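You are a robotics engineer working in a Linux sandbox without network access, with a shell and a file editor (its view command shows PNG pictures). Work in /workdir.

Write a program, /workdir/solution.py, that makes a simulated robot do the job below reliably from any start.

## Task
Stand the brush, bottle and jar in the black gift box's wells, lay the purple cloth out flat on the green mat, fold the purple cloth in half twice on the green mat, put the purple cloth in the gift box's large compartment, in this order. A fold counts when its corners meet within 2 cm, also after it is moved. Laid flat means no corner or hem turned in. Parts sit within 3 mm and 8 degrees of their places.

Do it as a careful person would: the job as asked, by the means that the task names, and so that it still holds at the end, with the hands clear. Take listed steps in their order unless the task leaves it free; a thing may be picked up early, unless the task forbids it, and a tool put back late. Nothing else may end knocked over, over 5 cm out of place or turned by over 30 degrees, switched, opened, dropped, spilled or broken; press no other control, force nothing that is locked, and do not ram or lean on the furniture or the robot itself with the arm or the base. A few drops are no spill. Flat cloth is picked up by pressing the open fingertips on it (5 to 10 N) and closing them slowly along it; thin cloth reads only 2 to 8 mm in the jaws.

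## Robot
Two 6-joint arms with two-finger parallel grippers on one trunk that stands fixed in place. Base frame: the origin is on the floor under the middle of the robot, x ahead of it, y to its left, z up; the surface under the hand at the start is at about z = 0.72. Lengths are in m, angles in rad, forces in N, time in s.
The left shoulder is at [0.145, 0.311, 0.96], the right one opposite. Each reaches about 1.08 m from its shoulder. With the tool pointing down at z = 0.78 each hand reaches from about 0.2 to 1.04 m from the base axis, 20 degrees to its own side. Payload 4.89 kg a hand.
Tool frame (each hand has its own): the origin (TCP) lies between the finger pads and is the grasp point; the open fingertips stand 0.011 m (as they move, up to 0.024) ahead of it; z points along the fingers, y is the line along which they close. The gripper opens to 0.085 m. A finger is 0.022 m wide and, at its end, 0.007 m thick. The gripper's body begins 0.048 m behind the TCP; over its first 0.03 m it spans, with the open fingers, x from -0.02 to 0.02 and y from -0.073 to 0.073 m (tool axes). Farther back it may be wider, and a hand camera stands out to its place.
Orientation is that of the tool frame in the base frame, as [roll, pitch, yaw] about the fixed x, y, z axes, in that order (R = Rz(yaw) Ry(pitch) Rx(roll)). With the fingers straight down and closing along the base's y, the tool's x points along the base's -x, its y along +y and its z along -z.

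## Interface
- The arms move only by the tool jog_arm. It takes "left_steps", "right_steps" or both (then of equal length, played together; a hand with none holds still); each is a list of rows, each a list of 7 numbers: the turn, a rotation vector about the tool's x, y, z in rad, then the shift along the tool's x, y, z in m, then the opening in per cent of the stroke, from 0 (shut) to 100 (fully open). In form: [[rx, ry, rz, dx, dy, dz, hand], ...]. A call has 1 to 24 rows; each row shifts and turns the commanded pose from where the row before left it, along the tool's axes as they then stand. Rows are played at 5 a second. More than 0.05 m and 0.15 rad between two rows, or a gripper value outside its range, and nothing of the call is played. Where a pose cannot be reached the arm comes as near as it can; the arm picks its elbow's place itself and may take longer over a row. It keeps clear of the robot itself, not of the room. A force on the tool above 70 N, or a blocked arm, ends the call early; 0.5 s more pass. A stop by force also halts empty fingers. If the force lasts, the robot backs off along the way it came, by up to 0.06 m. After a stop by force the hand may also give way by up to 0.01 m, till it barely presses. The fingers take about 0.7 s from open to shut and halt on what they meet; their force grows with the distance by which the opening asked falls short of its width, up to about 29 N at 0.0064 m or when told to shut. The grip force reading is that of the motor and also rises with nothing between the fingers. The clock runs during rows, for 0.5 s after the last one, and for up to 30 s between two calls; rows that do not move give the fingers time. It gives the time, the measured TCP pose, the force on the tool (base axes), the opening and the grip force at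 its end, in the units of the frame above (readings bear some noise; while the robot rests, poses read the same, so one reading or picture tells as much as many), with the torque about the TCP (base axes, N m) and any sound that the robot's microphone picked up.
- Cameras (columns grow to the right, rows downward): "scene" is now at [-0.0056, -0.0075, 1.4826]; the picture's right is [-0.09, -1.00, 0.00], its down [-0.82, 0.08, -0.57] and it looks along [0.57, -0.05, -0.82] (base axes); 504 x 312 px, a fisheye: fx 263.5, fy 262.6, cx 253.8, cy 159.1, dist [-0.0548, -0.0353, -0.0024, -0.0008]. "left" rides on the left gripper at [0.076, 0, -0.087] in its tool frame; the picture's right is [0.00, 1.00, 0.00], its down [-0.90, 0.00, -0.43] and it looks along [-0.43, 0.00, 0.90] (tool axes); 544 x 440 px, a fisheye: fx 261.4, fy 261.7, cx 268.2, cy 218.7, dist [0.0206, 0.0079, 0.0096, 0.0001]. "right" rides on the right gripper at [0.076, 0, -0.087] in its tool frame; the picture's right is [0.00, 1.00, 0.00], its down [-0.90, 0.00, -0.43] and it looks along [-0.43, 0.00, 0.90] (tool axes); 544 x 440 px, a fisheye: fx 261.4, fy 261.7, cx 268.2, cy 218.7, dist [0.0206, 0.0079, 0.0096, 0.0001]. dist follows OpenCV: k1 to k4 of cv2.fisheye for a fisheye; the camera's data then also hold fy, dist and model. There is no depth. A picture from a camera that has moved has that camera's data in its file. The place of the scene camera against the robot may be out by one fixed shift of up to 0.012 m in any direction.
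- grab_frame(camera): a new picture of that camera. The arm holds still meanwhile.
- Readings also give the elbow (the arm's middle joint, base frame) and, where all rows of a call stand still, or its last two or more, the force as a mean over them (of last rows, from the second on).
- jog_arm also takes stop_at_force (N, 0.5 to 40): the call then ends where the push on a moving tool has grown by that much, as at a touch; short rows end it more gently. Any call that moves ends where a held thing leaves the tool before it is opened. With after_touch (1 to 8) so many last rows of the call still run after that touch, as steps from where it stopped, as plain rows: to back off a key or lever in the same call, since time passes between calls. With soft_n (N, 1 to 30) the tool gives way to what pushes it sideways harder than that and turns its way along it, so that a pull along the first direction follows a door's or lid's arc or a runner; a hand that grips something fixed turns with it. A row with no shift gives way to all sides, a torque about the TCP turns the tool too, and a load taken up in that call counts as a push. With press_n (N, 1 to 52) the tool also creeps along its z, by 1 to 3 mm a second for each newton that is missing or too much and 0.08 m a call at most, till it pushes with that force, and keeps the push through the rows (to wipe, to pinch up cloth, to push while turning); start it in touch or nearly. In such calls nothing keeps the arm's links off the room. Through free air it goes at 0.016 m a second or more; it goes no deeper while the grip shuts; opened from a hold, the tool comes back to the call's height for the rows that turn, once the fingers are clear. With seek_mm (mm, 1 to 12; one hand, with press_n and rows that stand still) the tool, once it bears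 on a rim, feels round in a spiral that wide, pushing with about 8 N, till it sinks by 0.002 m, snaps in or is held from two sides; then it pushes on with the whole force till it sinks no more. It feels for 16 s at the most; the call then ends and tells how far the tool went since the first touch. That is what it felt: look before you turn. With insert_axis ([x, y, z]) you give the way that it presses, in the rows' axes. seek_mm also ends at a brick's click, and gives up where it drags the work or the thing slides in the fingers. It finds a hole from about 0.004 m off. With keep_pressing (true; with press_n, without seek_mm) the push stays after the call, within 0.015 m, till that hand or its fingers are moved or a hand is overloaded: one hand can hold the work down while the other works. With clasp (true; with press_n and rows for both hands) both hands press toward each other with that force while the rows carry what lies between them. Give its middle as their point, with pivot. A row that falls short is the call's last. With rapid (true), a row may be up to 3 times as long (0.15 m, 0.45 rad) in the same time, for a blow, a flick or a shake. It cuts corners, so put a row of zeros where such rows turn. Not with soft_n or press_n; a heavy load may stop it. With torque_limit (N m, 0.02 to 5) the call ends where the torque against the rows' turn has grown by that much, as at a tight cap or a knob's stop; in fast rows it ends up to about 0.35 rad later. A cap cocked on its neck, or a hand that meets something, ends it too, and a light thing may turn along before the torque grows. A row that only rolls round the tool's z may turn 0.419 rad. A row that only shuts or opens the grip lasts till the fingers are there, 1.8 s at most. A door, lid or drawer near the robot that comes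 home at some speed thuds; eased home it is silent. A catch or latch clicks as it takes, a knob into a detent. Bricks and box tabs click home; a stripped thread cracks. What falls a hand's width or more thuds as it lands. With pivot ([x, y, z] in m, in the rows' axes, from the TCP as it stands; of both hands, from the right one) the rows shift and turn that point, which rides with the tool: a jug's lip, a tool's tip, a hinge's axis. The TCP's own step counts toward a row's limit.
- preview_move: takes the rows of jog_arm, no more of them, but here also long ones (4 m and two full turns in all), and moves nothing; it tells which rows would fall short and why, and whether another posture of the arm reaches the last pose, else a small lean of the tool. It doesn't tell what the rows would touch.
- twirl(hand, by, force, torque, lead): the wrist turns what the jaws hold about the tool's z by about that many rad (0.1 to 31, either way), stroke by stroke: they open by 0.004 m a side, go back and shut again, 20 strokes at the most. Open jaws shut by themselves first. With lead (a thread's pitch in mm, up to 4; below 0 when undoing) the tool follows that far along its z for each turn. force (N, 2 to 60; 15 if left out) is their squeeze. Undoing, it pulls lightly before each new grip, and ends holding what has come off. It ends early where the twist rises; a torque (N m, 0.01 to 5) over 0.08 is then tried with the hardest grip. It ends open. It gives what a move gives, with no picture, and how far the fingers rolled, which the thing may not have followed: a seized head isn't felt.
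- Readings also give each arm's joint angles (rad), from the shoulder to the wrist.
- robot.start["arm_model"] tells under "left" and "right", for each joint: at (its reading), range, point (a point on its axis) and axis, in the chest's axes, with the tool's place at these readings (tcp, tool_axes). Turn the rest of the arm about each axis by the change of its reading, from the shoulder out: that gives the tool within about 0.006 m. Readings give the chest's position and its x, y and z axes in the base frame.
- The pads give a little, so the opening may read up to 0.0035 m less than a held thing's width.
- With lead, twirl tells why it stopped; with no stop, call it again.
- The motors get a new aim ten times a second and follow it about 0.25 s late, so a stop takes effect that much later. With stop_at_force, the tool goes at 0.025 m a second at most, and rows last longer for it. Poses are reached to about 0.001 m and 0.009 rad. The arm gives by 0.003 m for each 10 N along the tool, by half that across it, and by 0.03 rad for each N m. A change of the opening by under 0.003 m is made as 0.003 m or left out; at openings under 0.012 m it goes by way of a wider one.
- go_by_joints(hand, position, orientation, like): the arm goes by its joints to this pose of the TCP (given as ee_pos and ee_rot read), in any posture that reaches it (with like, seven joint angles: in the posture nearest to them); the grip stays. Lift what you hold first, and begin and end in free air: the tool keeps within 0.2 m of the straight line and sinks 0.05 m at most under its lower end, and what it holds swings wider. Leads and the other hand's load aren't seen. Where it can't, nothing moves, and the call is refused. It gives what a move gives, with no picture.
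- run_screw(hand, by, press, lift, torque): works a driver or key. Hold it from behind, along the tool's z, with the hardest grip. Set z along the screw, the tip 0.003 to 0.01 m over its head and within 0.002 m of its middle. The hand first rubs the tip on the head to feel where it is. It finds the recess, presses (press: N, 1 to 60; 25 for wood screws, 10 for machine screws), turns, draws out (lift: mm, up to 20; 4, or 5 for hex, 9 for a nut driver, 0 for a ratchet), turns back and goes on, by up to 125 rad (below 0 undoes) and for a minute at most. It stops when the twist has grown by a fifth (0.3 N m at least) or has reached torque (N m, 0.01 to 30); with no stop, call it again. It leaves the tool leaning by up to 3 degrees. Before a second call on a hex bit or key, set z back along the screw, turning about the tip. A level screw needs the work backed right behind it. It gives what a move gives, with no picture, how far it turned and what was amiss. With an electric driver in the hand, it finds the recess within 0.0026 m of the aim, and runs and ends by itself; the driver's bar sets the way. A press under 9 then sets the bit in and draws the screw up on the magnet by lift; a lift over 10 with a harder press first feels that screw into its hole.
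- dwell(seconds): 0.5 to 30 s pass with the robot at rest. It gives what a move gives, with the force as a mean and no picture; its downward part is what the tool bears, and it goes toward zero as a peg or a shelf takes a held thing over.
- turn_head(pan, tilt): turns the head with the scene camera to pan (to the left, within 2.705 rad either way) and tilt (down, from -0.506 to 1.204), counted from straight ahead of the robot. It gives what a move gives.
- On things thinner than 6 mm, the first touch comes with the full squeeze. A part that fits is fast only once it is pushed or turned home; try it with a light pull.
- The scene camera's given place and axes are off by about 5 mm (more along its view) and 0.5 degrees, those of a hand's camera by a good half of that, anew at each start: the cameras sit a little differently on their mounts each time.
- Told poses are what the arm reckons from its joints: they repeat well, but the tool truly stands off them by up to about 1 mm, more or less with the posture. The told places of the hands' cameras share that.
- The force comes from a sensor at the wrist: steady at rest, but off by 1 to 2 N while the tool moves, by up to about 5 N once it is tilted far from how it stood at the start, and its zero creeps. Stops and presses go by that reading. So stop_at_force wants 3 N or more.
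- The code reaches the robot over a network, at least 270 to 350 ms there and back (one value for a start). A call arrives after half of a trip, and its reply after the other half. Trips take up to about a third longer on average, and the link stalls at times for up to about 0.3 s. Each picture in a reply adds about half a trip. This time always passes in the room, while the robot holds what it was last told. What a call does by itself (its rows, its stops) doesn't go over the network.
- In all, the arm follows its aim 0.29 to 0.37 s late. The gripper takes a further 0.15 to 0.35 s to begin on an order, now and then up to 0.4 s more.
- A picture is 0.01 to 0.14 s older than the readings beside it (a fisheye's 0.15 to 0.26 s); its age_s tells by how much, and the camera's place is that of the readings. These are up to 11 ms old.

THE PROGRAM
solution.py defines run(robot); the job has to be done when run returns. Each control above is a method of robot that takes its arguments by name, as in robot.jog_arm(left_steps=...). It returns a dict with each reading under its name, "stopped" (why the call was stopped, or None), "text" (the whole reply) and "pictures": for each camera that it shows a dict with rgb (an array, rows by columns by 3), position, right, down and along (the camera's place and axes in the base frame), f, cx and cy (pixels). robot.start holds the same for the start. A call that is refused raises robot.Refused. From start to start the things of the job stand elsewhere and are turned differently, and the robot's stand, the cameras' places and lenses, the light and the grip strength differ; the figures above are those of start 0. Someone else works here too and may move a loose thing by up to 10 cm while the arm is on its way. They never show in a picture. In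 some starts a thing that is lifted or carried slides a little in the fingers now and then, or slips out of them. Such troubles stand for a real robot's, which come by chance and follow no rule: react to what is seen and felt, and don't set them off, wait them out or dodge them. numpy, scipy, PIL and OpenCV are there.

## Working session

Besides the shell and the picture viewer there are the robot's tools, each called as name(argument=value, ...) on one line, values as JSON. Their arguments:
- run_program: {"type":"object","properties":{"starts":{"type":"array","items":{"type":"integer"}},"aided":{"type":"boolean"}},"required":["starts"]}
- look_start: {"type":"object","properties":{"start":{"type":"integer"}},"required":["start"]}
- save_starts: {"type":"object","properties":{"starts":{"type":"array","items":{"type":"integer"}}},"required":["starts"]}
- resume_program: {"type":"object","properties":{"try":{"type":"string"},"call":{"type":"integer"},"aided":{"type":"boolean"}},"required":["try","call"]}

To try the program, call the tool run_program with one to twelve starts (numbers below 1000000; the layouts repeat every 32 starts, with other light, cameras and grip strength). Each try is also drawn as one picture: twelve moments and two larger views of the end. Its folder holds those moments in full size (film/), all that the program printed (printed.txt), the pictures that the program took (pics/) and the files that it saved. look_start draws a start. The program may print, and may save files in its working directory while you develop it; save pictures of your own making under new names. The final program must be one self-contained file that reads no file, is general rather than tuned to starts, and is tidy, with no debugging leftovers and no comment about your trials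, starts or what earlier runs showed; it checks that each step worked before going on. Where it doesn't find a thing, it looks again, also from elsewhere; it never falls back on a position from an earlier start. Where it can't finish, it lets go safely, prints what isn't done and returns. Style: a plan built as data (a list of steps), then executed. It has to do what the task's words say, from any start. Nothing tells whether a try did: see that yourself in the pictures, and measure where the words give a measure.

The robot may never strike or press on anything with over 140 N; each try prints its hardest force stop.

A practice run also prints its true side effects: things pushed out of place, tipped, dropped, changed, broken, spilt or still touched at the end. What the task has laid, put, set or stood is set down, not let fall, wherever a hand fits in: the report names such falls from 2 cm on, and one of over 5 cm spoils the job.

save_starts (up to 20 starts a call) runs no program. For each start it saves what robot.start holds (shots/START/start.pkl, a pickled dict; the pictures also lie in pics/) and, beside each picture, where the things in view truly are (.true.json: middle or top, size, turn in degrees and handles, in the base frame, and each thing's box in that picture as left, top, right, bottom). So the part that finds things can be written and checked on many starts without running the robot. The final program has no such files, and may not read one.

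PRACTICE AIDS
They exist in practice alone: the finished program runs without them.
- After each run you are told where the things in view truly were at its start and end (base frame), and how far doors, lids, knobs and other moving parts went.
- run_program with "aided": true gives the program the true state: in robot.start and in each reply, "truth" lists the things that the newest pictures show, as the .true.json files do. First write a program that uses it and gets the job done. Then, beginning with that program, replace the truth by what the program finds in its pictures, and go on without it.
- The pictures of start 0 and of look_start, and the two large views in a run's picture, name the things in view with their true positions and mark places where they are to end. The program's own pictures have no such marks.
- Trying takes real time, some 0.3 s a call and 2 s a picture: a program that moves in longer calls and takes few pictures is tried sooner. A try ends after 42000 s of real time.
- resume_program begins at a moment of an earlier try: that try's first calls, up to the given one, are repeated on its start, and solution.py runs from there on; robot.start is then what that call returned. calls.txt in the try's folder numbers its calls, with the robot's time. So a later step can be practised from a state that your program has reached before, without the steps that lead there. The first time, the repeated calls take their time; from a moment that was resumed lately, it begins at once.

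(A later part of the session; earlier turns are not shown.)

run_program(starts=[96,97,99,100,103,106,108,112,114,115,121,127], aided=true)

```text
start 96: the program ran to its end; ended at 1265 s after 502 calls; force stops 0; side effects: none; picture: runs/024_start96/film.png
truly, at the start (base frame, m): black gift box middle [0.73, 0.13, 0.743], turned 90.0 degrees; velvet brush middle [0.896, -0.034, 0.742], turned 61.0 degrees; cleaner bottle middle [0.88, 0.171, 0.766], turned -15.0 degrees; stylus gel jar middle [0.912, 0.237, 0.74], turned 135.0 degrees; purple cloth middle [0.537, -0.596, 0.741], its own corners [[0.641, -0.587, 0.721], [0.548, -0.605, 0.721], [0.419, -0.675, 0.73], [0.581, -0.542, 0.73]], 18% lying open; green mat top [0.76, -0.26, 0.72], turned 90.0 degrees; gift box's large compartment top [0.73, 0.085, 0.732], turned 90.0 degrees; orange t-shirt middle [0.459, 0.352, 0.752], its own corners (two of the hem, then the upper outer ends) [[0.455, 0.431, 0.721], [0.463, 0.359, 0.721], [0.361, 0.303, 0.721], [0.536, 0.407, 0.721]], the middle of its top edge [0.437, 0.268, 0.725], 20% lying open; care set board middle [0.785, 0.13, 0.724], turned 90.0 degrees
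truly, at the end (base frame, m): black gift box middle [0.729, 0.128, 0.743], turned 89.0 degrees; velvet brush middle [0.697, 0.224, 0.751], turned 90.0 degrees; cleaner bottle middle [0.79, 0.201, 0.774], turned -4.0 degrees; stylus gel jar middle [0.79, 0.247, 0.748], turned 48.0 degrees; purple cloth middle [0.545, -0.502, 0.731], its own corners [[0.567, -0.537, 0.721], [0.607, -0.574, 0.721], [0.522, -0.554, 0.721], [0.544, -0.538, 0.721]], 21% lying open; green mat top [0.76, -0.26, 0.72], turned 90.0 degrees; gift box's large compartment top [0.728, 0.083, 0.732], turned 89.0 degrees; paperback book middle [0.528, 0.63, 0.93], turned 90.0 degrees; paperback book middle [0.533, 0.632, 0.906], turned 94.0 degrees; paperback book middle [0.528, 0.627, 0.879], turned 91.0 degrees; paperback book middle [0.528, 0.628, 0.852], turned 91.0 degrees; orange t-shirt middle [0.459, 0.352, 0.752], its own corners (two of the hem, then the upper outer ends) [[0.455, 0.431, 0.721], [0.463, 0.359, 0.721], [0.361, 0.303, 0.721], [0.536, 0.407, 0.721]], the middle of its top edge [0.437, 0.268, 0.725], 20% lying open
stand the jar in its well: the fingers missed the jar
fold the purple cloth in half again: the fingers caught only the upper layer
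even up the layers of the purple cloth: the fingers caught only the outer layer of the purple cloth
put the purple cloth in the large compartment: the fingers caught only the outer layer of the purple cloth
put the purple cloth in the large compartment: the purple cloth does not lie wholly in the compartment

start 97: the program ran to its end; ended at 1303 s after 520 calls; force stops 0; side effects: none; picture: runs/024_start97/film.png
truly, at the start (base frame, m): black gift box middle [0.748, 0.044, 0.743], turned -89.0 degrees; velvet brush middle [0.906, 0.008, 0.743], turned 154.0 degrees; cleaner bottle middle [0.889, 0.136, 0.766], turned 81.0 degrees; stylus gel jar middle [0.909, 0.203, 0.74], turned -132.0 degrees; purple cloth middle [0.528, -0.641, 0.737], its own corners [[0.635, -0.635, 0.721], [0.548, -0.647, 0.721], [0.413, -0.718, 0.721], [0.521, -0.542, 0.721]], 24% lying open; green mat top [0.76, -0.31, 0.72], turned 90.0 degrees; gift box's large compartment top [0.747, 0.089, 0.732], turned -89.0 degrees; paperback book middle [0.528, 0.58, 0.93], turned 90.0 degrees; paperback book middle [0.533, 0.582, 0.906], turned 94.0 degrees; paperback book middle [0.528, 0.577, 0.879], turned 91.0 degrees; paperback book middle [0.528, 0.578, 0.852], turned 91.0 degrees; orange t-shirt middle [0.459, 0.302, 0.752], its own corners (two of the hem, then the upper outer ends) [[0.455, 0.381, 0.721], [0.463, 0.309, 0.721], [0.361, 0.253, 0.721], [0.536, 0.357, 0.721]], the middle of its top edge [0.437, 0.218, 0.725], 20% lying open
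truly, at the end (base frame, m): black gift box middle [0.739, 0.054, 0.743], turned -86.0 degrees; velvet brush middle [0.779, -0.038, 0.751], turned -86.0 degrees; cleaner bottle middle [0.685, -0.024, 0.774], turned 77.0 degrees; stylus gel jar middle [0.688, -0.071, 0.748], turned 143.0 degrees; purple cloth middle [0.786, 0.116, 0.751], its own corners [[0.82, 0.077, 0.733], [0.806, 0.064, 0.733], [0.874, 0.206, 0.729], [0.849, 0.101, 0.731]], 26% lying open; green mat top [0.76, -0.31, 0.72], turned 90.0 degrees; gift box's large compartment top [0.736, 0.099, 0.732], turned -86.0 degrees; care set board middle [0.781, 0.07, 0.724], turned 90.0 degrees; orange t-shirt middle [0.459, 0.302, 0.752], its own corners (two of the hem, then the upper outer ends) [[0.455, 0.381, 0.721], [0.463, 0.309, 0.721], [0.361, 0.253, 0.721], [0.536, 0.357, 0.721]], the middle of its top edge [0.437, 0.218, 0.725], 20% lying open
stand the brush in its well: the fingers met something on the way to the brush
even up the layers of the purple cloth: the fingers caught only the outer layer of the purple cloth
put the purple cloth in the large compartment: the fingers caught only the outer layer of the purple cloth
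put the purple cloth in the large compartment: the corners of the purple cloth do not meet

start 99: the program ran to its end; ended at 1063 s after 431 calls; force stops 0; side effects: none; picture: runs/024_start99/film.png
truly, at the start (base frame, m): black gift box middle [0.723, 0.077, 0.743], turned 97.0 degrees; velvet brush middle [0.894, 0.087, 0.743], turned -68.0 degrees; cleaner bottle middle [0.876, -0.115, 0.736], turned 7.0 degrees; stylus gel jar middle [0.877, 0.161, 0.74], turned -37.0 degrees; purple cloth middle [0.559, -0.629, 0.741], its own corners [[0.664, -0.627, 0.725], [0.551, -0.63, 0.721], [0.482, -0.718, 0.721], [0.586, -0.542, 0.73]], 20% lying open; green mat top [0.76, -0.31, 0.72], turned 90.0 degrees; gift box's large compartment top [0.728, 0.032, 0.732], turned 97.0 degrees; care set board middle [0.777, 0.084, 0.724], turned 97.0 degrees; orange t-shirt middle [0.459, 0.302, 0.752], its own corners (two of the hem, then the upper outer ends) [[0.455, 0.381, 0.721], [0.463, 0.309, 0.721], [0.361, 0.253, 0.721], [0.536, 0.357, 0.721]], the middle of its top edge [0.437, 0.218, 0.725], 20% lying open
truly, at the end (base frame, m): black gift box middle [0.719, 0.097, 0.743], turned 99.0 degrees; velvet brush middle [0.67, 0.185, 0.751], turned -81.0 degrees; cleaner bottle middle [0.767, 0.179, 0.774], turned 62.0 degrees; stylus gel jar middle [0.759, 0.224, 0.748], turned -108.0 degrees; purple cloth middle [0.736, 0.053, 0.736], its own corners [[0.818, -0.004, 0.734], [0.818, 0.002, 0.737], [0.818, 0.0, 0.743], [0.814, -0.004, 0.733]], 26% lying open; green mat top [0.76, -0.31, 0.72], turned 90.0 degrees; gift box's large compartment top [0.726, 0.052, 0.732], turned 99.0 degrees; paperback book middle [0.528, 0.58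, 0.93], turned 90.0 degrees; paperback book middle [0.533, 0.582, 0.906], turned 94.0 degrees; paperback book middle [0.528, 0.577, 0.879], turned 91.0 degrees; paperback book middle [0.528, 0.578, 0.852], turned 91.0 degrees; orange t-shirt middle [0.459, 0.302, 0.752], its own corners (two of the hem, then the upper outer ends) [[0.455, 0.381, 0.721], [0.463, 0.309, 0.721], [0.361, 0.253, 0.721], [0.536, 0.357, 0.721]], the middle of its top edge [0.437, 0.218, 0.725], 20% lying open
find the green mat and the gift box: the green mat is not in sight
find the green mat and the gift box: the green mat is not in sight
find the green mat and the gift box: the green mat is not in sight

start 100: the program ran to its end; ended at 1159 s after 482 calls; force stops 0; side effects: none; picture: runs/024_start100/film.png
truly, at the start (base frame, m): black gift box middle [0.513, -0.368, 0.743], turned -93.0 degrees; velvet brush middle [0.376, -0.25, 0.743], turned -173.0 degrees; cleaner bottle middle [0.329, -0.432, 0.766], turned 108.0 degrees; stylus gel jar middle [0.341, -0.353, 0.74], turned 72.0 degrees; purple cloth middle [0.636, 0.308, 0.742], its own corners [[0.543, 0.268, 0.721], [0.634, 0.323, 0.721], [0.65, 0.391, 0.722], [0.638, 0.231, 0.721]], 21% lying open; green mat top [0.44, 0.01, 0.72], turned -90.0 degrees; gift box's large compartment top [0.515, -0.323, 0.732], turned -93.0 degrees; care set board middle [0.458, -0.366, 0.724], turned -93.0 degrees
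truly, at the end (base frame, m): black gift box middle [0.513, -0.369, 0.743], turned -93.0 degrees; cleaner bottle middle [0.45, -0.44, 0.774], turned 114.0 degrees; purple cloth middle [0.642, 0.068, 0.732], its own corners [[0.658, 0.213, 0.731], [0.665, -0.045, 0.721], [0.589, -0.054, 0.721], [0.646, 0.213, 0.721]], 30% lying open; green mat top [0.44, 0.01, 0.72], turned -90.0 degrees; gift box's large compartment top [0.515, -0.324, 0.732], turned -93.0 degrees; care set board middle [0.458, -0.366, 0.724], turned -93.0 degrees
truly, parts that move: white carton back bottom flap turns from 90 (shut) to 0 (open) degrees: 0 at the start, 0 to 0 on the way, 0 at the end; white carton front bottom flap turns from 90 (shut) to 0 (open) degrees: 0 at the start, 0 to 0 on the way, 0 at the end; white carton left bottom flap turns from 90 (shut) to 0 (open) degrees: 0 at the start, 0 to 0 on the way, 0 at the end
fold the purple cloth in half again: the fingers caught only the upper layer
fold the purple cloth in half again: the fingers caught only the upper layer
even up the layers of the purple cloth: the fingers caught only the outer layer of the purple cloth
even up the layers of the purple cloth: the folded cloth does not lie on the mat

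start 103: the program ran to its end; ended at 1142 s after 454 calls; force stops 0; side effects: care cloth is still touched; picture: runs/024_start103/film.png
truly, at the start (base frame, m): black gift box middle [0.511, -0.369, 0.743], turned -85.0 degrees; velvet brush middle [0.334, -0.25, 0.743], turned 12.0 degrees; cleaner bottle middle [0.374, -0.367, 0.766], turned 177.0 degrees; stylus gel jar middle [0.368, -0.494, 0.74], turned -48.0 degrees; purple cloth middle [0.644, 0.309, 0.744], its own corners [[0.517, 0.267, 0.731], [0.661, 0.279, 0.721], [0.695, 0.431, 0.723], [0.653, 0.242, 0.721]], 18% lying open; green mat top [0.44, 0.01, 0.72], turned -90.0 degrees; gift box's large compartment top [0.506, -0.324, 0.732], turned -85.0 degrees; orange t-shirt middle [0.741, -0.602, 0.752], its own corners (two of the hem, then the upper outer ends) [[0.745, -0.681, 0.721], [0.737, -0.609, 0.721], [0.839, -0.553, 0.721], [0.664, -0.657, 0.721]], the middle of its top edge [0.763, -0.518, 0.725], 20% lying open; care set board middle [0.456, -0.374, 0.724], turned -85.0 degrees
truly, at the end (base frame, m): black gift box middle [0.511, -0.37, 0.743], turned -85.0 degrees; velvet brush middle [0.553, -0.462, 0.751], turned 96.0 degrees; cleaner bottle middle [0.457, -0.449, 0.774], turned 162.0 degrees; stylus gel jar middle [0.462, -0.496, 0.748], turned -89.0 degrees; purple cloth middle [0.767, -0.016, 0.896], its own corners [[0.759, 0.114, 0.953], [0.751, -0.119, 0.986], [0.79, -0.169, 0.773], [0.744, 0.087, 0.749]], 17% lying open; green mat top [0.44, 0.01, 0.72], turned -90.0 degrees; gift box's large compartment top [0.506, -0.325, 0.732], turned -85.0 degrees
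truly, parts that move: white carton back bottom flap turns from 90 (shut) to 0 (open) degrees: 0 at the start, 0 to 0 on the way, 0 at the end; white carton front bottom flap turns from 90 (shut) to 0 (open) degrees: 0 at the start, 0 to 0 on the way, 0 at the end; white carton left bottom flap turns from 90 (shut) to 0 (open) degrees: 0 at the start, 0 to 0 on the way, 0 at the end
even up the layers of the purple cloth: the fingers caught only the outer layer of the purple cloth
even up the layers of the purple cloth: the corners of the purple cloth do not meet

start 106: the program ran to its end; ended at 1623 s after 646 calls; force stops 0; side effects: none; picture: runs/024_start106/film.png
truly, at the start (base frame, m): black gift box middle [0.69, 0.172, 0.743], turned -87.0 degrees; velvet brush middle [0.903, 0.105, 0.743], turned -180.0 degrees; cleaner bottle middle [0.899, -0.031, 0.736], turned -2.0 degrees; stylus gel jar middle [0.859, 0.244, 0.74], turned 88.0 degrees; purple cloth middle [0.564, -0.538, 0.742], its own corners [[0.654, -0.496, 0.721], [0.551, -0.524, 0.721], [0.49, -0.629, 0.721], [0.544, -0.448, 0.725]], 19% lying open; green mat top [0.76, -0.21, 0.72], turned 90.0 degrees; gift box's large compartment top [0.688, 0.217, 0.732], turned -87.0 degrees; care set board middle [0.785, 0.18, 0.724], turned 90.0 degrees; orange t-shirt middle [0.459, 0.402, 0.752], its own corners (two of the hem, then the upper outer ends) [[0.455, 0.481, 0.721], [0.463, 0.409, 0.721], [0.361, 0.353, 0.721], [0.536, 0.457, 0.721]], the middle of its top edge [0.437, 0.318, 0.725], 20% lying open
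truly, at the end (base frame, m): black gift box middle [0.69, 0.174, 0.743], turned -88.0 degrees; velvet brush middle [0.728, 0.081, 0.751], turned -88.0 degrees; cleaner bottle middle [0.633, 0.098, 0.774], turned -104.0 degrees; stylus gel jar middle [0.635, 0.051, 0.748], turned 8.0 degrees; purple cloth middle [0.704, 0.222, 0.737], its own corners [[0.778, 0.154, 0.741], [0.762, 0.171, 0.738], [0.773, 0.153, 0.737], [0.777, 0.159, 0.746]], 26% lying open; green mat top [0.76, -0.21, 0.72], turned 90.0 degrees; gift box's large compartment top [0.688, 0.219, 0.732], turned -88.0 degrees; paperback book middle [0.528, 0.68, 0.93], turned 90.0 degrees; paperback book middle [0.533, 0.682, 0.906], turned 94.0 degrees; paperback book middle [0.528, 0.677, 0.879], turned 91.0 degrees; paperback book middle [0.528, 0.678, 0.852], turned 91.0 degrees; orange t-shirt middle [0.459, 0.402, 0.752], its own corners (two of the hem, then the upper outer ends) [[0.455, 0.481, 0.721], [0.463, 0.409, 0.721], [0.361, 0.353, 0.721], [0.536, 0.457, 0.721]], the middle of its top edge [0.437, 0.318, 0.725], 20% lying open
stand the bottle in its well: it slipped from the fingers

start 108: the program ran to its end; ended at 977 s after 404 calls; force stops 0; side effects: none; picture: runs/024_start108/film.png
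truly, at the start (base frame, m): black gift box middle [0.503, -0.361, 0.743], turned -81.0 degrees; velvet brush middle [0.355, -0.332, 0.743], turned -159.0 degrees; cleaner bottle middle [0.338, -0.432, 0.766], turned -81.0 degrees; stylus gel jar middle [0.383, -0.474, 0.74], turned -109.0 degrees; purple cloth middle [0.71, 0.349, 0.739], its own corners [[0.59, 0.335, 0.721], [0.709, 0.337, 0.721], [0.804, 0.45, 0.726], [0.687, 0.289, 0.721]], 26% lying open; green mat top [0.44, 0.01, 0.72], turned -90.0 degrees; gift box's large compartment top [0.496, -0.317, 0.732], turned -81.0 degrees; orange t-shirt middle [0.74, -0.602, 0.752], its own corners (two of the hem, then the upper outer ends) [[0.745, -0.681, 0.721], [0.737, -0.609, 0.721], [0.839, -0.553, 0.721], [0.664, -0.657, 0.721]], the middle of its top edge [0.763, -0.519, 0.725], 20% lying open; care set board middle [0.448, -0.37, 0.724], turned -81.0 degrees; paperback book middle [0.671, -0.88, 0.93], turned -90.0 degrees; paperback book middle [0.667, -0.882, 0.906], turned -86.0 degrees
truly, at the end (base frame, m): black gift box middle [0.502, -0.363, 0.743], turned -81.0 degrees; velvet brush middle [0.55, -0.451, 0.751], turned -81.0 degrees; cleaner bottle middle [0.454, -0.446, 0.774], turned -74.0 degrees; stylus gel jar middle [0.461, -0.49, 0.748], turned -171.0 degrees; purple cloth middle [0.507, -0.32, 0.736], its own corners [[0.591, -0.376, 0.733], [0.581, -0.381, 0.733], [0.588, -0.376, 0.738], [0.573, -0.362, 0.737]], 27% lying open; green mat top [0.44, 0.01, 0.72], turned -90.0 degrees; gift box's large compartment top [0.495, -0.318, 0.732], turned -81.0 degrees
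truly, parts that move: white carton back bottom flap turns from 90 (shut) to 0 (open) degrees: 0 at the start, 0 to 0 on the way, 0 at the end; white carton front bottom flap turns from 90 (shut) to 0 (open) degrees: 0 at the start, 0 to 0 on the way, 0 at the end; white carton left bottom flap turns from 90 (shut) to 0 (open) degrees: 0 at the start, 0 to 0 on the way, 0 at the end

start 112: the program ran to its end; ended at 1244 s after 480 calls; force stops 0; side effects: none; picture: runs/024_start112/film.png
truly, at the start (base frame, m): black gift box middle [0.723, -0.01, 0.743], turned 82.0 degrees; velvet brush middle [0.87, -0.178, 0.743], turned -118.0 degrees; cleaner bottle middle [0.918, 0.026, 0.766], turned 174.0 degrees; stylus gel jar middle [0.91, 0.099, 0.74], turned 37.0 degrees; purple cloth middle [0.451, -0.755, 0.737], its own corners [[0.579, -0.744, 0.722], [0.472, -0.747, 0.721], [0.356, -0.854, 0.721], [0.448, -0.664, 0.721]], 30% lying open; green mat top [0.76, -0.41, 0.72], turned 90.0 degrees; gift box's large compartment top [0.717, -0.054, 0.732], turned 82.0 degrees; care set board middle [0.778, -0.018, 0.724], turned 82.0 degrees; orange t-shirt middle [0.459, 0.202, 0.752], its own corners (two of the hem, then the upper outer ends) [[0.455, 0.281, 0.721], [0.463, 0.209, 0.721], [0.361, 0.153, 0.721], [0.536, 0.257, 0.721]], the middle of its top edge [0.437, 0.118, 0.725], 20% lying open; paperback book middle [0.528, 0.48, 0.93], turned 90.0 degrees; paperback book middle [0.533, 0.482, 0.906], turned 94.0 degrees; paperback book middle [0.528, 0.477, 0.879], turned 91.0 degrees
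truly, at the end (base frame, m): black gift box middle [0.723, -0.011, 0.743], turned 81.0 degrees; velvet brush middle [0.704, 0.089, 0.751], turned -98.0 degrees; cleaner bottle middle [0.794, 0.054, 0.774], turned -177.0 degrees; stylus gel jar middle [0.8, 0.098, 0.748], turned -105.0 degrees; purple cloth middle [0.631, -0.421, 0.726], its own corners [[0.694, -0.616, 0.725], [0.505, -0.404, 0.721], [0.669, -0.283, 0.721], [0.521, -0.415, 0.721]], 44% lying open; green mat top [0.76, -0.41, 0.72], turned 90.0 degrees; gift box's large compartment top [0.717, -0.055, 0.732], turned 81.0 degrees; care set board middle [0.778, -0.018, 0.724], turned 82.0 degrees

start 114: the program ran to its end; ended at 1153 s after 461 calls; force stops 0; side effects: none; picture: runs/024_start114/film.png
truly, at the start (base frame, m): black gift box middle [0.522, -0.355, 0.743], turned -106.0 degrees; velvet brush middle [0.369, -0.203, 0.741], turned -16.0 degrees; cleaner bottle middle [0.311, -0.378, 0.766], turned -75.0 degrees; stylus gel jar middle [0.377, -0.499, 0.74], turned -5.0 degrees; purple cloth middle [0.688, 0.319, 0.741], its own corners [[0.58, 0.342, 0.722], [0.698, 0.324, 0.721], [0.783, 0.397, 0.721], [0.638, 0.29, 0.729]], 20% lying open; green mat top [0.44, 0.01, 0.72], turned -90.0 degrees; gift box's large compartment top [0.535, -0.312, 0.732], turned -106.0 degrees; care set board middle [0.436, -0.403, 0.724], turned -106.0 degrees; orange t-shirt middle [0.74, -0.602, 0.752], its own corners (two of the hem, then the upper outer ends) [[0.745, -0.681, 0.721], [0.737, -0.609, 0.721], [0.839, -0.553, 0.721], [0.664, -0.657, 0.721]], the middle of its top edge [0.763, -0.519, 0.725], 20% lying open
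truly, at the end (base frame, m): black gift box middle [0.522, -0.355, 0.743], turned -106.0 degrees; purple cloth middle [0.632, 0.064, 0.731], its own corners [[0.687, 0.169, 0.722], [0.681, 0.166, 0.721], [0.703, -0.019, 0.721], [0.658, -0.04, 0.721]], 29% lying open; green mat top [0.44, 0.01, 0.72], turned -90.0 degrees; gift box's large compartment top [0.535, -0.312, 0.732], turned -106.0 degrees
truly, parts that move: white carton back bottom flap turns from 90 (shut) to 0 (open) degrees: 0 at the start, 0 to 0 on the way, 0 at the end; white carton front bottom flap turns from 90 (shut) to 0 (open) degrees: 0 at the start, 0 to 0 on the way, 0 at the end; white carton left bottom flap turns from 90 (shut) to 0 (open) degrees: 0 at the start, 0 to 0 on the way, 0 at the end
even up the layers of the purple cloth: the fingers caught only the outer layer of the purple cloth
even up the layers of the purple cloth: the corners of the purple cloth do not meet

start 115: the program ran to its end; ended at 1212 s after 474 calls; force stops 0; side effects: none; picture: runs/024_start115/film.png
truly, at the start (base frame, m): black gift box middle [0.73, -0.039, 0.743], turned 92.0 degrees; velvet brush middle [0.917, -0.118, 0.743], turned -169.0 degrees; cleaner bottle middle [0.937, 0.0, 0.766], turned 154.0 degrees; stylus gel jar middle [0.9, 0.094, 0.74], turned -51.0 degrees; purple cloth middle [0.58, -0.675, 0.74], its own corners [[0.721, -0.648, 0.727], [0.583, -0.673, 0.721], [0.52, -0.789, 0.721], [0.568, -0.591, 0.721]], 29% lying open; green mat top [0.81, -0.36, 0.72], turned 90.0 degrees; gift box's large compartment top [0.731, -0.084, 0.732], turned 92.0 degrees; paperback book middle [0.578, 0.53, 0.93], turned 90.0 degrees; paperback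 book middle [0.583, 0.532, 0.906], turned 94.0 degrees; paperback book middle [0.578, 0.527, 0.879], turned 91.0 degrees; paperback book middle [0.578, 0.528, 0.852], turned 91.0 degrees; orange t-shirt middle [0.509, 0.252, 0.752], its own corners (two of the hem, then the upper outer ends) [[0.505, 0.331, 0.721], [0.513, 0.259, 0.721], [0.411, 0.203, 0.721], [0.586, 0.307, 0.721]], the middle of its top edge [0.487, 0.168, 0.725], 20% lying open
truly, at the end (base frame, m): black gift box middle [0.731, -0.04, 0.743], turned 92.0 degrees; velvet brush middle [0.695, 0.054, 0.751], turned -89.0 degrees; cleaner bottle middle [0.79, 0.037, 0.774], turned 162.0 degrees; purple cloth middle [0.754, -0.368, 0.722], its own corners [[0.606, -0.222, 0.721], [0.894, -0.224, 0.721], [0.905, -0.508, 0.728], [0.62, -0.514, 0.721]], 97% lying open; green mat top [0.81, -0.36, 0.72], turned 90.0 degrees; gift box's large compartment top [0.732, -0.085, 0.732], turned 92.0 degrees; care set board middle [0.801, 0.002, 0.724], turned 99.0 degrees

start 121: the program ran to its end; ended at 1113 s after 476 calls; force stops 0; side effects: none; picture: runs/024_start121/film.png
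truly, at the start (base frame, m): black gift box middle [0.492, -0.672, 0.743], turned 102.0 degrees; velvet brush middle [0.357, -0.424, 0.743], turned -135.0 degrees; cleaner bottle middle [0.308, -0.692, 0.766], turned 123.0 degrees; stylus gel jar middle [0.33, -0.549, 0.74], turned 147.0 degrees; purple cloth middle [0.672, 0.102, 0.74], its own corners [[0.561, 0.078, 0.721], [0.658, 0.106, 0.721], [0.776, 0.203, 0.721], [0.645, 0.035, 0.743]], 21% lying open; green mat top [0.44, -0.19, 0.72], turned -90.0 degrees; gift box's large compartment top [0.501, -0.716, 0.732], turned 102.0 degrees; care set board middle [0.44, -0.572, 0.724], turned -92.0 degrees
truly, at the end (base frame, m): black gift box middle [0.491, -0.672, 0.743], turned 103.0 degrees; velvet brush middle [0.437, -0.586, 0.751], turned -77.0 degrees; cleaner bottle middle [0.534, -0.585, 0.774], turned 135.0 degrees; stylus gel jar middle [0.524, -0.541, 0.748], turned 101.0 degrees; purple cloth middle [0.496, -0.724, 0.737], its own corners [[0.443, -0.802, 0.746], [0.444, -0.807, 0.737], [0.439, -0.803, 0.733], [0.443, -0.803, 0.751]], 26% lying open; green mat top [0.44, -0.19, 0.72], turned -90.0 degrees; gift box's large compartment top [0.501, -0.715, 0.732], turned 103.0 degrees
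truly, parts that move: white carton left bottom flap turns from 90 (shut) to 0 (open) degrees: 0 at the start, 0 to 0 on the way, 0 at the end; white carton back bottom flap turns from 90 (shut) to 0 (open) degrees: 0 at the start, 0 to 0 on the way, 0 at the end; white carton front bottom flap turns from 90 (shut) to 0 (open) degrees: 0 at the start, 0 to 0 on the way, 0 at the end
stand the bottle in its well: it slipped from the fingers

start 127: the program ran to its end; ended at 919 s after 382 calls; force stops 0; side effects: none; picture: runs/024_start127/film.png
truly, at the start (base frame, m): black gift box middle [0.901, -0.123, 0.743], turned -118.0 degrees; velvet brush middle [0.649, -0.219, 0.742], turned 34.0 degrees; cleaner bottle middle [0.752, -0.344, 0.766], turned -13.0 degrees; stylus gel jar middle [0.849, -0.429, 0.74], turned -45.0 degrees; purple cloth middle [0.527, 0.383, 0.739], its own corners [[0.468, 0.293, 0.721], [0.519, 0.368, 0.721], [0.529, 0.518, 0.721], [0.539, 0.314, 0.745]], 19% lying open; green mat top [0.587, 0.035, 0.72], turned -45.0 degrees; gift box's large compartment top [0.922, -0.083, 0.732], turned -118.0 degrees
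truly, at the end (base frame, m): black gift box middle [0.901, -0.123, 0.743], turned -118.0 degrees; velvet brush middle [0.884, -0.224, 0.751], turned 62.0 degrees; cleaner bottle middle [0.812, -0.16, 0.774], turned -3.0 degrees; stylus gel jar middle [0.791, -0.201, 0.748], turned 114.0 degrees; purple cloth middle [0.923, -0.074, 0.736], its own corners [[0.897, 0.022, 0.734], [0.898, 0.022, 0.736], [0.893, 0.021, 0.739], [0.895, 0.016, 0.733]], 27% lying open; green mat top [0.587, 0.035, 0.72], turned -45.0 degrees; gift box's large compartment top [0.922, -0.084, 0.732], turned -118.0 degrees
truly, parts that move: white carton left bottom flap turns from 90 (shut) to 0 (open) degrees: 0 at the start, 0 to 0 on the way, 0 at the end; white carton front bottom flap turns from 90 (shut) to 0 (open) degrees: 0 at the start, 0 to 0 on the way, 0 at the end; white carton back bottom flap turns from 90 (shut) to 0 (open) degrees: 0 at the start, 0 to 0 on the way, 0 at the end
stand the jar in its well: the jar has been moved
stand the jar in its well: the fingers missed the jar
```

```bash
cd /workdir; python t/flat.py 024 | cut -c1-420
```

```text
96 P18 K26 s233 P38 K36 s168 H74 s209 R94(13) i1 R98(6) FLAT@271 F1:2/10 !finglaye F1:16/10 F2:36 F2:48 !fingclot F2:47 F2:50 !fingclot F2:52 F2:78 !purpcomp P28 K20 !armsway
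97 P24 K27 s263 H41 s284 H46 s200 H88 s209 R93(18) i1 R94(16) i1 R95(15) i1 R98(7) slide R97(10) FLAT@412 F1:4/25 F2:41 F2:57 !fingclot F2:56 F2:54 !fingclot F2:53 F2:157 !cornmeet
99 P20 K33 s322 H40 s235 R94(21) H94 s208 R97(12) FLAT@220 F1:5/7 F2:16 F2:13 F2:11
100 P21 K37 s195 P24 K28 s298 H40 s196 H75 s217 R95(13) i1 R98(10) FLAT@320 F1:17/5 !finglaye F1:25/9 !finglaye F1:26/8 F2:47 F2:56 !fingclot F2:56 F2:55 F2:55 F2:59 !foldmat P28 K28 s224
103 P18 K45 s280 H44 s191 H77 s219 R97(21) i1 R99(8) R98(6) FLAT@297 F1:11/4 F2:36 !fingclot F2:34 F2:113 !cornmeet P28 K38 s214 H49 s216 P51 K49 s175 H79 s219 !purpfing
106 P19 K28 s247 H43 s273 P45 K37 s168 H43 s200 H59 s208 H80 s221 H81 s211 H79 s223 H81 s207 R98(14) i1 R99(14) slide R98(16) i1 R98(12) R100(16) slide R99(14) FLAT@774 F1:7/26 F2:25 F2:23 F2:24
108 P26 K27 s180 H57 s192 H74 s196 H72 s214 R99(10) slide R100(7) R99(8) FLAT@336 F1:7/21 F2:21 F2:22 F2:23
112 P30 K31 s220 H35 s255 H42 s208 P42 K32 s242 P25 K36 s285 H33 s268 P35 K33 s237 H56 s236 P55 K37 s293 H37 s259 H47 s286 P46 K40 s326
114 P20 K24 s190 P22 K39 !fingclot H42 s275 H66 s217 H90 s214 H90 s216 R97(8) slide R98(6) FLAT@420 F1:11/8 F2:45 !fingclot F2:46 F2:65 F2:65 F2:174 !cornmeet P27 K28 s162
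115 P28 K47 s262 H44 s243 P41 K34 s338 P30 K28 s313 P30 K32 s337 H34 s245 P33 K31 s332 H45 s230 H92 s212 R91(52) i1 R96(32) i1 R95(30) H95 s227 R97(9) slide
121 P21 K31 s247 H42 s222 R96(14) H96 s221 R100(6) R96(21) i1 R98(7) FLAT@293 F1:3/8 F2:16 F2:18 F2:21 F2:18
127 P19 K41 s174 H81 s226 R96(9) FLAT@150 F1:8/5 F2:26 F2:17 F2:14 F2:8
```

```bash
cd /workdir; for s in 96 97 99 100 103 106 108 114 121 127; do echo == $s; grep "take fold\|  nip\|reaches\|FOLDED\|untidy\|TROUBLE" runs/024_start$s/log.txt | awk '/take fold/{p=1} p' | sed -e 's/\[[-0-9., ]*\], \(0\.[0-9]*\), [0-9.]*)/\1)/g' -e "s/[(']//g" -e 's/  */ /g' | awk '{printf "%s; ", substr($0, index($0,$2), 95)} /FOLDED/{print ""}'; echo; done | cut -c1-330
```

```text
== 96
take fold 0.046 7, 0.026, 0.0045) 0.32; nip [left, 0.0023), right, 0.0023)]; reaches [129. 132. 129. 126.]; FOLDED1 [2, [1, -1, -1]), 10, [1, -3, -10])]; 
take fold 0.048 12, 0.024, 0.006) 0.69; nip [right, 0.0023), left, 0.004)]; reaches [134. 132. 129. 136.]; TROUBLE the fingers caught only the upper layer; FOLDED1 [16, [7, -14, -1]), 10, [2, 0, -10])]; 
take fold 0.054 12, 0.032, 0.005) 0.69; nip [right, 0.0032), left, 0.0081)]; reaches [123. 118. 115. 132.]; FOLDED2 36 [[-22, -12, 2], [9, 5, 7], [5, 3, 2], [8, 4, 3]]; 
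untidy 0.0134 0.025; nip [right, 0.0032)]; FOLDED2 48 [[-25, -13, 10], [1, 13, 8], [22, -1, 1], [2, 1, 5]]; 
untidy 0.0119 0.025; nip [right, 0.0023)]; TROUBLE the fingers caught only the outer layer of the purple cloth; FOLDED2 47 [[-25, -11, 9], [3, 13, 8], [21, -3, 1], [1, 1, 5]]; 
untidy 0.0118 0.025; nip [right, 0.002)]; FOLDED2 50 [[-29, -5, 4], [13, 6, 12], [21, -2, 1], [-5, 1, 1]]; 
untidy 0.0081 0.025; untidy 0.0081 0.0135; nip [right, 0.0023)]; TROUBLE the fingers caught only the outer layer of the purple cloth; FOLDED2 52 [[-30, -5, 4], [13, 5, 12], [22, -2, 1], [-5, 1, 1]]; 
untidy 0.0073 0.025; nip [right, 0.0029)]; FOLDED2 78 [[-25, -18, 45], [36, 19, 14], [-5, 0, 14], [-5, 0, 16]]; 
untidy 0.0158 0.0135; TROUBLE the purple cloth does not lie wholly in the compartment; nip [right, 0.0048)]; nip [left, 0.0023)]; TROUBLE the arms would get in each others way; 
== 97
take fold 0.046 7, 0.026, 0.0045) 0.56; nip [left, 0.0021), right, 0.0021)]; reaches [133. 133. 129. 128.]; FOLDED1 [4, [-1, 4, 1]), 25, [6, 19, 16])]; 
take fold 0.044 12, 0.028, 0.0069) 0.7; nip [right, 0.0031), left, 0.0031)]; reaches [129. 132. 135. 125.]; FOLDED2 41 [[4, 11, 7], [19, -15, 24], [-12, 5, 7], [-12, -2, 2]]; 
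untidy 0.0071 0.025; nip [right, 0.0073)]; FOLDED2 57 [[-9, -5, 7], [34, 15, 23], [-11, 1, 14], [-14, -11, 8]]; 
untidy 0.01 0.025; nip [right, 0.0023)]; TROUBLE the fingers caught only the outer layer of the purple cloth; FOLDED2 56 [[-10, -4, 7], [35, 12, 23], [-10, 2, 14], [-15, -10, 8]]; 
untidy 0.0113 0.025; nip [right, 0.0023)]; FOLDED2 54 [[-6, 5, 8], [34, 5, 24], [-12, -2, 13], [-16, -8, 7]]; 
untidy 0.0089 0.025; untidy 0.0089 0.0135; nip [right, 0.0021)]; TROUBLE the fingers caught only the outer layer of the purple cloth; FOLDED2 53 [[-5, 5, 8], [33, 4, 24], [-12, -1, 13], [-16, -8, 7]]; 
untidy 0.0099 0.025; nip [right, 0.0021)]; FOLDED2 157 [[20, 34, 13], [35, 46, 13], [-44, -91, 9], [-11, 12, 11]]; 
untidy 0.0368 0.0135; TROUBLE the corners of the purple cloth do not meet; 
== 99
take fold 0.046 7, 0.026, 0.0045) 0.49; nip [left, 0.0024), right, 0.0024)]; reaches [132. 129. 130. 129.]; FOLDED1 [5, [3, 3, -2]), 7, [2, 5, -4])]; 
take fold 0.048 12, 0.024, 0.006) 0.7; nip [right, 0.0038), left, 0.0056)]; reaches [132. 132. 132. 136.]; FOLDED2 16 [[-3, -1, 3], [-4, -5, 5], [1, 2, 16], [5, 3, 1]]; 
untidy 0.0056 0.025; nip [right, 0.0035)]; FOLDED2 13 [[-2, 2, 2], [-3, -4, 4], [-1, 0, 12], [5, 3, 1]]; 
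untidy 0.0044 0.025; untidy 0.0044 0.0135; nip [right, 0.0035)]; FOLDED2 11 [[-1, 3, 14], [-2, -3, 17], [-1, -1, 23], [3, 2, 13]]; 
untidy 0.0033 0.0135; 
== 100
take fold 0.046 7, 0.026, 0.0045) 0.17; nip [right, 0.0024), left, 0.0021)]; reaches [132. 130. 133. 130.]; FOLDED1 [17, [-7, 13, -8]), 5, [0, 0, -5])]; 
take fold 0.044 12, 0.028, 0.0069) 0.64; nip [left, 0.0028), right, 0.0038)]; reaches [140. 129. 131. 134.]; TROUBLE the fingers caught only the upper layer; FOLDED1 [25, [1, 24, -6]), 9, [-3, 5, -7])]; 
take fold 0.054 12, 0.032, 0.005) 0.64; nip [left, 0.0105), right, 0.0028)]; reaches [131. 123. 120. 126.]; TROUBLE the fingers caught only the upper layer; FOLDED1 [26, [-1, 25, -7]), 8, [-4, 4, -6])]; 
take fold 0.054 12, 0.032, 0.005) 0.64; nip [left, 0.0095), right, 0.0032)]; reaches [128. 124. 120. 123.]; FOLDED2 47 [[-12, -10, 9], [-15, 8, 2], [-2, 8, 1], [28, -6, 17]]; 
untidy 0.0115 0.025; nip [left, 0.0032)]; FOLDED2 56 [[-16, -3, 9], [-17, 9, 1], [-1, 3, 1], [34, -10, 14]]; 
untidy 0.0098 0.025; nip [left, 0.0024)]; TROUBLE the fingers caught only the outer layer of the purple cloth; FOLDED2 56 [[-16, -3, 9], [-18, 8, 1], [-1, 3, 1], [35, -8, 14]]; 
untidy 0.0086 0.025; nip [left, 0.0028)]; FOLDED2 55 [[-15, -3, 10], [-18, 6, 1], [-1, -1, 1], [35, -1, 16]]; 
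untidy 0.0127 0.025; FOLDED2 55 [[-15, -3, 10], [-18, 6, 1], [-1, -1, 1], [35, -1, 16]]; 
untidy 0.013 0.025; nip [left, 0.0024)]; FOLDED2 59 [[-18, 5, 13], [-15, 7, 4], [-6, 1, 1], [39, -13, 12]]; 
untidy 0.0116 0.025; untidy 0.0116 0.0135; TROUBLE the folded cloth does not lie on the mat; nip [left, 0.0021)]; nip [right, 0.0046)]; 
== 103
take fold 0.046 7, 0.026, 0.0045) 0.17; nip [left, 0.0026), right, 0.0026)]; reaches [129. 132. 127. 128.]; FOLDED1 [11, [3, 9, -6]), 4, [-3, 2, -1])]; 
take fold 0.048 12, 0.024, 0.006) 0.65; nip [right, 0.0045), left, 0.0045)]; reaches [124. 133. 125. 125.]; FOLDED2 36 [[-9, 5, 1], [9, 15, 1], [10, -19, 13], [-10, -1, 3]]; 
untidy 0.0091 0.025; nip [left, 0.0016)]; TROUBLE the fingers caught only the outer layer of the purple cloth; FOLDED2 34 [[-9, 5, 1], [9, 14, 1], [9, -18, 13], [-9, -1, 3]]; 
untidy 0.0099 0.025; nip [left, 0.0019)]; FOLDED2 113 [[-46, -14, 1], [59, 14, 1], [35, 21, 19], [-48, -21, 3]]; 
untidy 0.0522 0.025; TROUBLE the corners of the purple cloth do not meet; nip [left, 0.0032)]; nip [right, 0.0035)]; nip [left, 0.0064), right, 0.0019)]; nip [left, 0.0026)]; nip [right, 0.0026)]; nip [left, 0.0013), right, 0.0026)]; TROUBLE the purple cloth slipped from the fingers; 
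== 106
take fold 0.046 7, 0.026, 0.0045) 0.28; nip [left, 0.0024), right, 0.002)]; reaches [131. 129. 128. 131.]; FOLDED1 [7, [0, -4, -6]), 26, [15, -18, -12])]; 
take fold 0.044 12, 0.028, 0.0069) 0.7; nip [right, 0.006), left, 0.0032)]; reaches [130. 132. 139. 122.]; FOLDED2 25 [[-8, 5, 6], [6, -16, 7], [1, 7, 5], [0, 5, 13]]; 
untidy 0.0057 0.025; nip [right, 0.0032)]; FOLDED2 23 [[-7, 4, 9], [7, -14, 7], [4, 9, 5], [-4, 1, 14]]; 
untidy 0.0048 0.025; untidy 0.0048 0.0135; nip [left, 0.0032)]; FOLDED2 24 [[-5, 5, 21], [10, -12, 18], [0, 6, 17], [-4, 0, 26]]; 
untidy 0.0044 0.0135; 
== 108
take fold 0.046 7, 0.026, 0.0045) 0.17; nip [right, 0.0024), left, 0.0028)]; reaches [130. 130. 130. 130.]; FOLDED1 [7, [5, 5, 0]), 21, [13, 16, -2])]; 
take fold 0.048 12, 0.024, 0.006) 0.64; nip [right, 0.0048), left, 0.0041)]; reaches [128. 125. 121. 132.]; FOLDED2 21 [[-7, 0, 1], [6, 7, 1], [-5, 5, 4], [6, -12, 4]]; 
untidy 0.0055 0.025; nip [left, 0.0032)]; FOLDED2 22 [[-7, 2, 1], [5, 8, 1], [-5, 3, 6], [8, -13, 5]]; 
untidy 0.0053 0.025; untidy 0.0053 0.0135; nip [right, 0.0036)]; FOLDED2 23 [[-7, 3, 13], [3, 7, 13], [-4, 3, 18], [8, -13, 17]]; 
untidy 0.0052 0.0135; 
== 114
take fold 0.046 7, 0.026, 0.0045) 0.17; nip [left, 0.0023), right, 0.0023)]; reaches [128. 129. 127. 134.]; FOLDED1 [11, [3, -7, -8]), 8, [-2, -4, -7])]; 
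take fold 0.048 12, 0.024, 0.006) 0.65; nip [right, 0.0039), left, 0.0053)]; reaches [115. 130. 125. 115.]; FOLDED2 45 [[-8, -17, 6], [-6, 6, 13], [11, 24, 1], [4, -14, 14]]; 
untidy 0.0187 0.025; nip [left, 0.0021)]; TROUBLE the fingers caught only the outer layer of the purple cloth; FOLDED2 46 [[-6, -18, 6], [-7, 5, 12], [7, 26, 1], [6, -13, 14]]; 
untidy 0.0196 0.025; nip [left, 0.0016)]; FOLDED2 65 [[-5, -17, 1], [6, 23, 1], [-27, -22, 5], [26, 15, 1]]; 
untidy 0.0275 0.025; FOLDED2 65 [[-5, -17, 1], [6, 23, 1], [-27, -22, 5], [26, 15, 1]]; 
untidy 0.0278 0.025; nip [right, 0.0023)]; FOLDED2 174 [[-72, -44, 1], [-5, -30, 1], [11, 12, 1], [66, 62, 2]]; 
untidy 0.0349 0.025; TROUBLE the corners of the purple cloth do not meet; nip [left, 0.0064)]; nip [right, 0.0037)]; 
== 121
take fold 0.046 7, 0.026, 0.0045) 0.16; nip [right, 0.0021), left, 0.0023)]; reaches [128. 131. 128. 133.]; FOLDED1 [3, [1, 1, -3]), 8, [0, -8, 0])]; 
take fold 0.048 12, 0.024, 0.006) 0.65; nip [right, 0.0036), left, 0.0031)]; reaches [131. 127. 130. 121.]; FOLDED2 16 [[-3, -3, 12], [-4, -6, 3], [2, 5, 1], [4, 3, 14]]; 
untidy 0.0107 0.025; nip [right, 0.0039)]; FOLDED2 18 [[-1, -2, 12], [-3, -2, 4], [3, 6, 1], [0, -2, 17]]; 
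untidy 0.0094 0.025; nip [right, 0.0036)]; FOLDED2 21 [[-1, -2, 13], [-3, 0, 3], [4, 7, 1], [-1, -4, 18]]; 
untidy 0.0108 0.025; untidy 0.0108 0.0135; nip [right, 0.0036)]; FOLDED2 18 [[2, 0, 26], [-4, -1, 17], [1, 3, 13], [1, -1, 31]]; 
untidy 0.0098 0.0135; 
== 127
take fold 0.046 7, 0.026, 0.0045) 0.19; nip [right, 0.0019), left, 0.0019)]; reaches [122. 123. 126. 131.]; FOLDED1 [8, [-2, -5, -6]), 5, [4, -2, -2])]; 
take fold 0.044 12, 0.028, 0.0069) 0.65; nip [left, 0.0032), right, 0.0048)]; reaches [129. 122. 118. 137.]; FOLDED2 26 [[-4, 13, 2], [-1, -11, 1], [-1, -12, 3], [6, 10, 1]]; 
untidy 0.0175 0.025; nip [left, 0.0045)]; FOLDED2 17 [[-5, 7, 1], [-2, -4, 1], [2, -8, 4], [6, 5, 1]]; 
untidy 0.0156 0.025; nip [left, 0.0035)]; FOLDED2 14 [[-6, 5, 2], [-2, -2, 2], [3, -6, 6], [5, 3, 1]]; 
untidy 0.0089 0.025; untidy 0.0089 0.0135; nip [right, 0.0029)]; FOLDED2 8 [[-2, 0, 14], [-3, 1, 16], [1, -3, 19], [4, 1, 13]]; 
untidy 0.0061 0.0135; 
```

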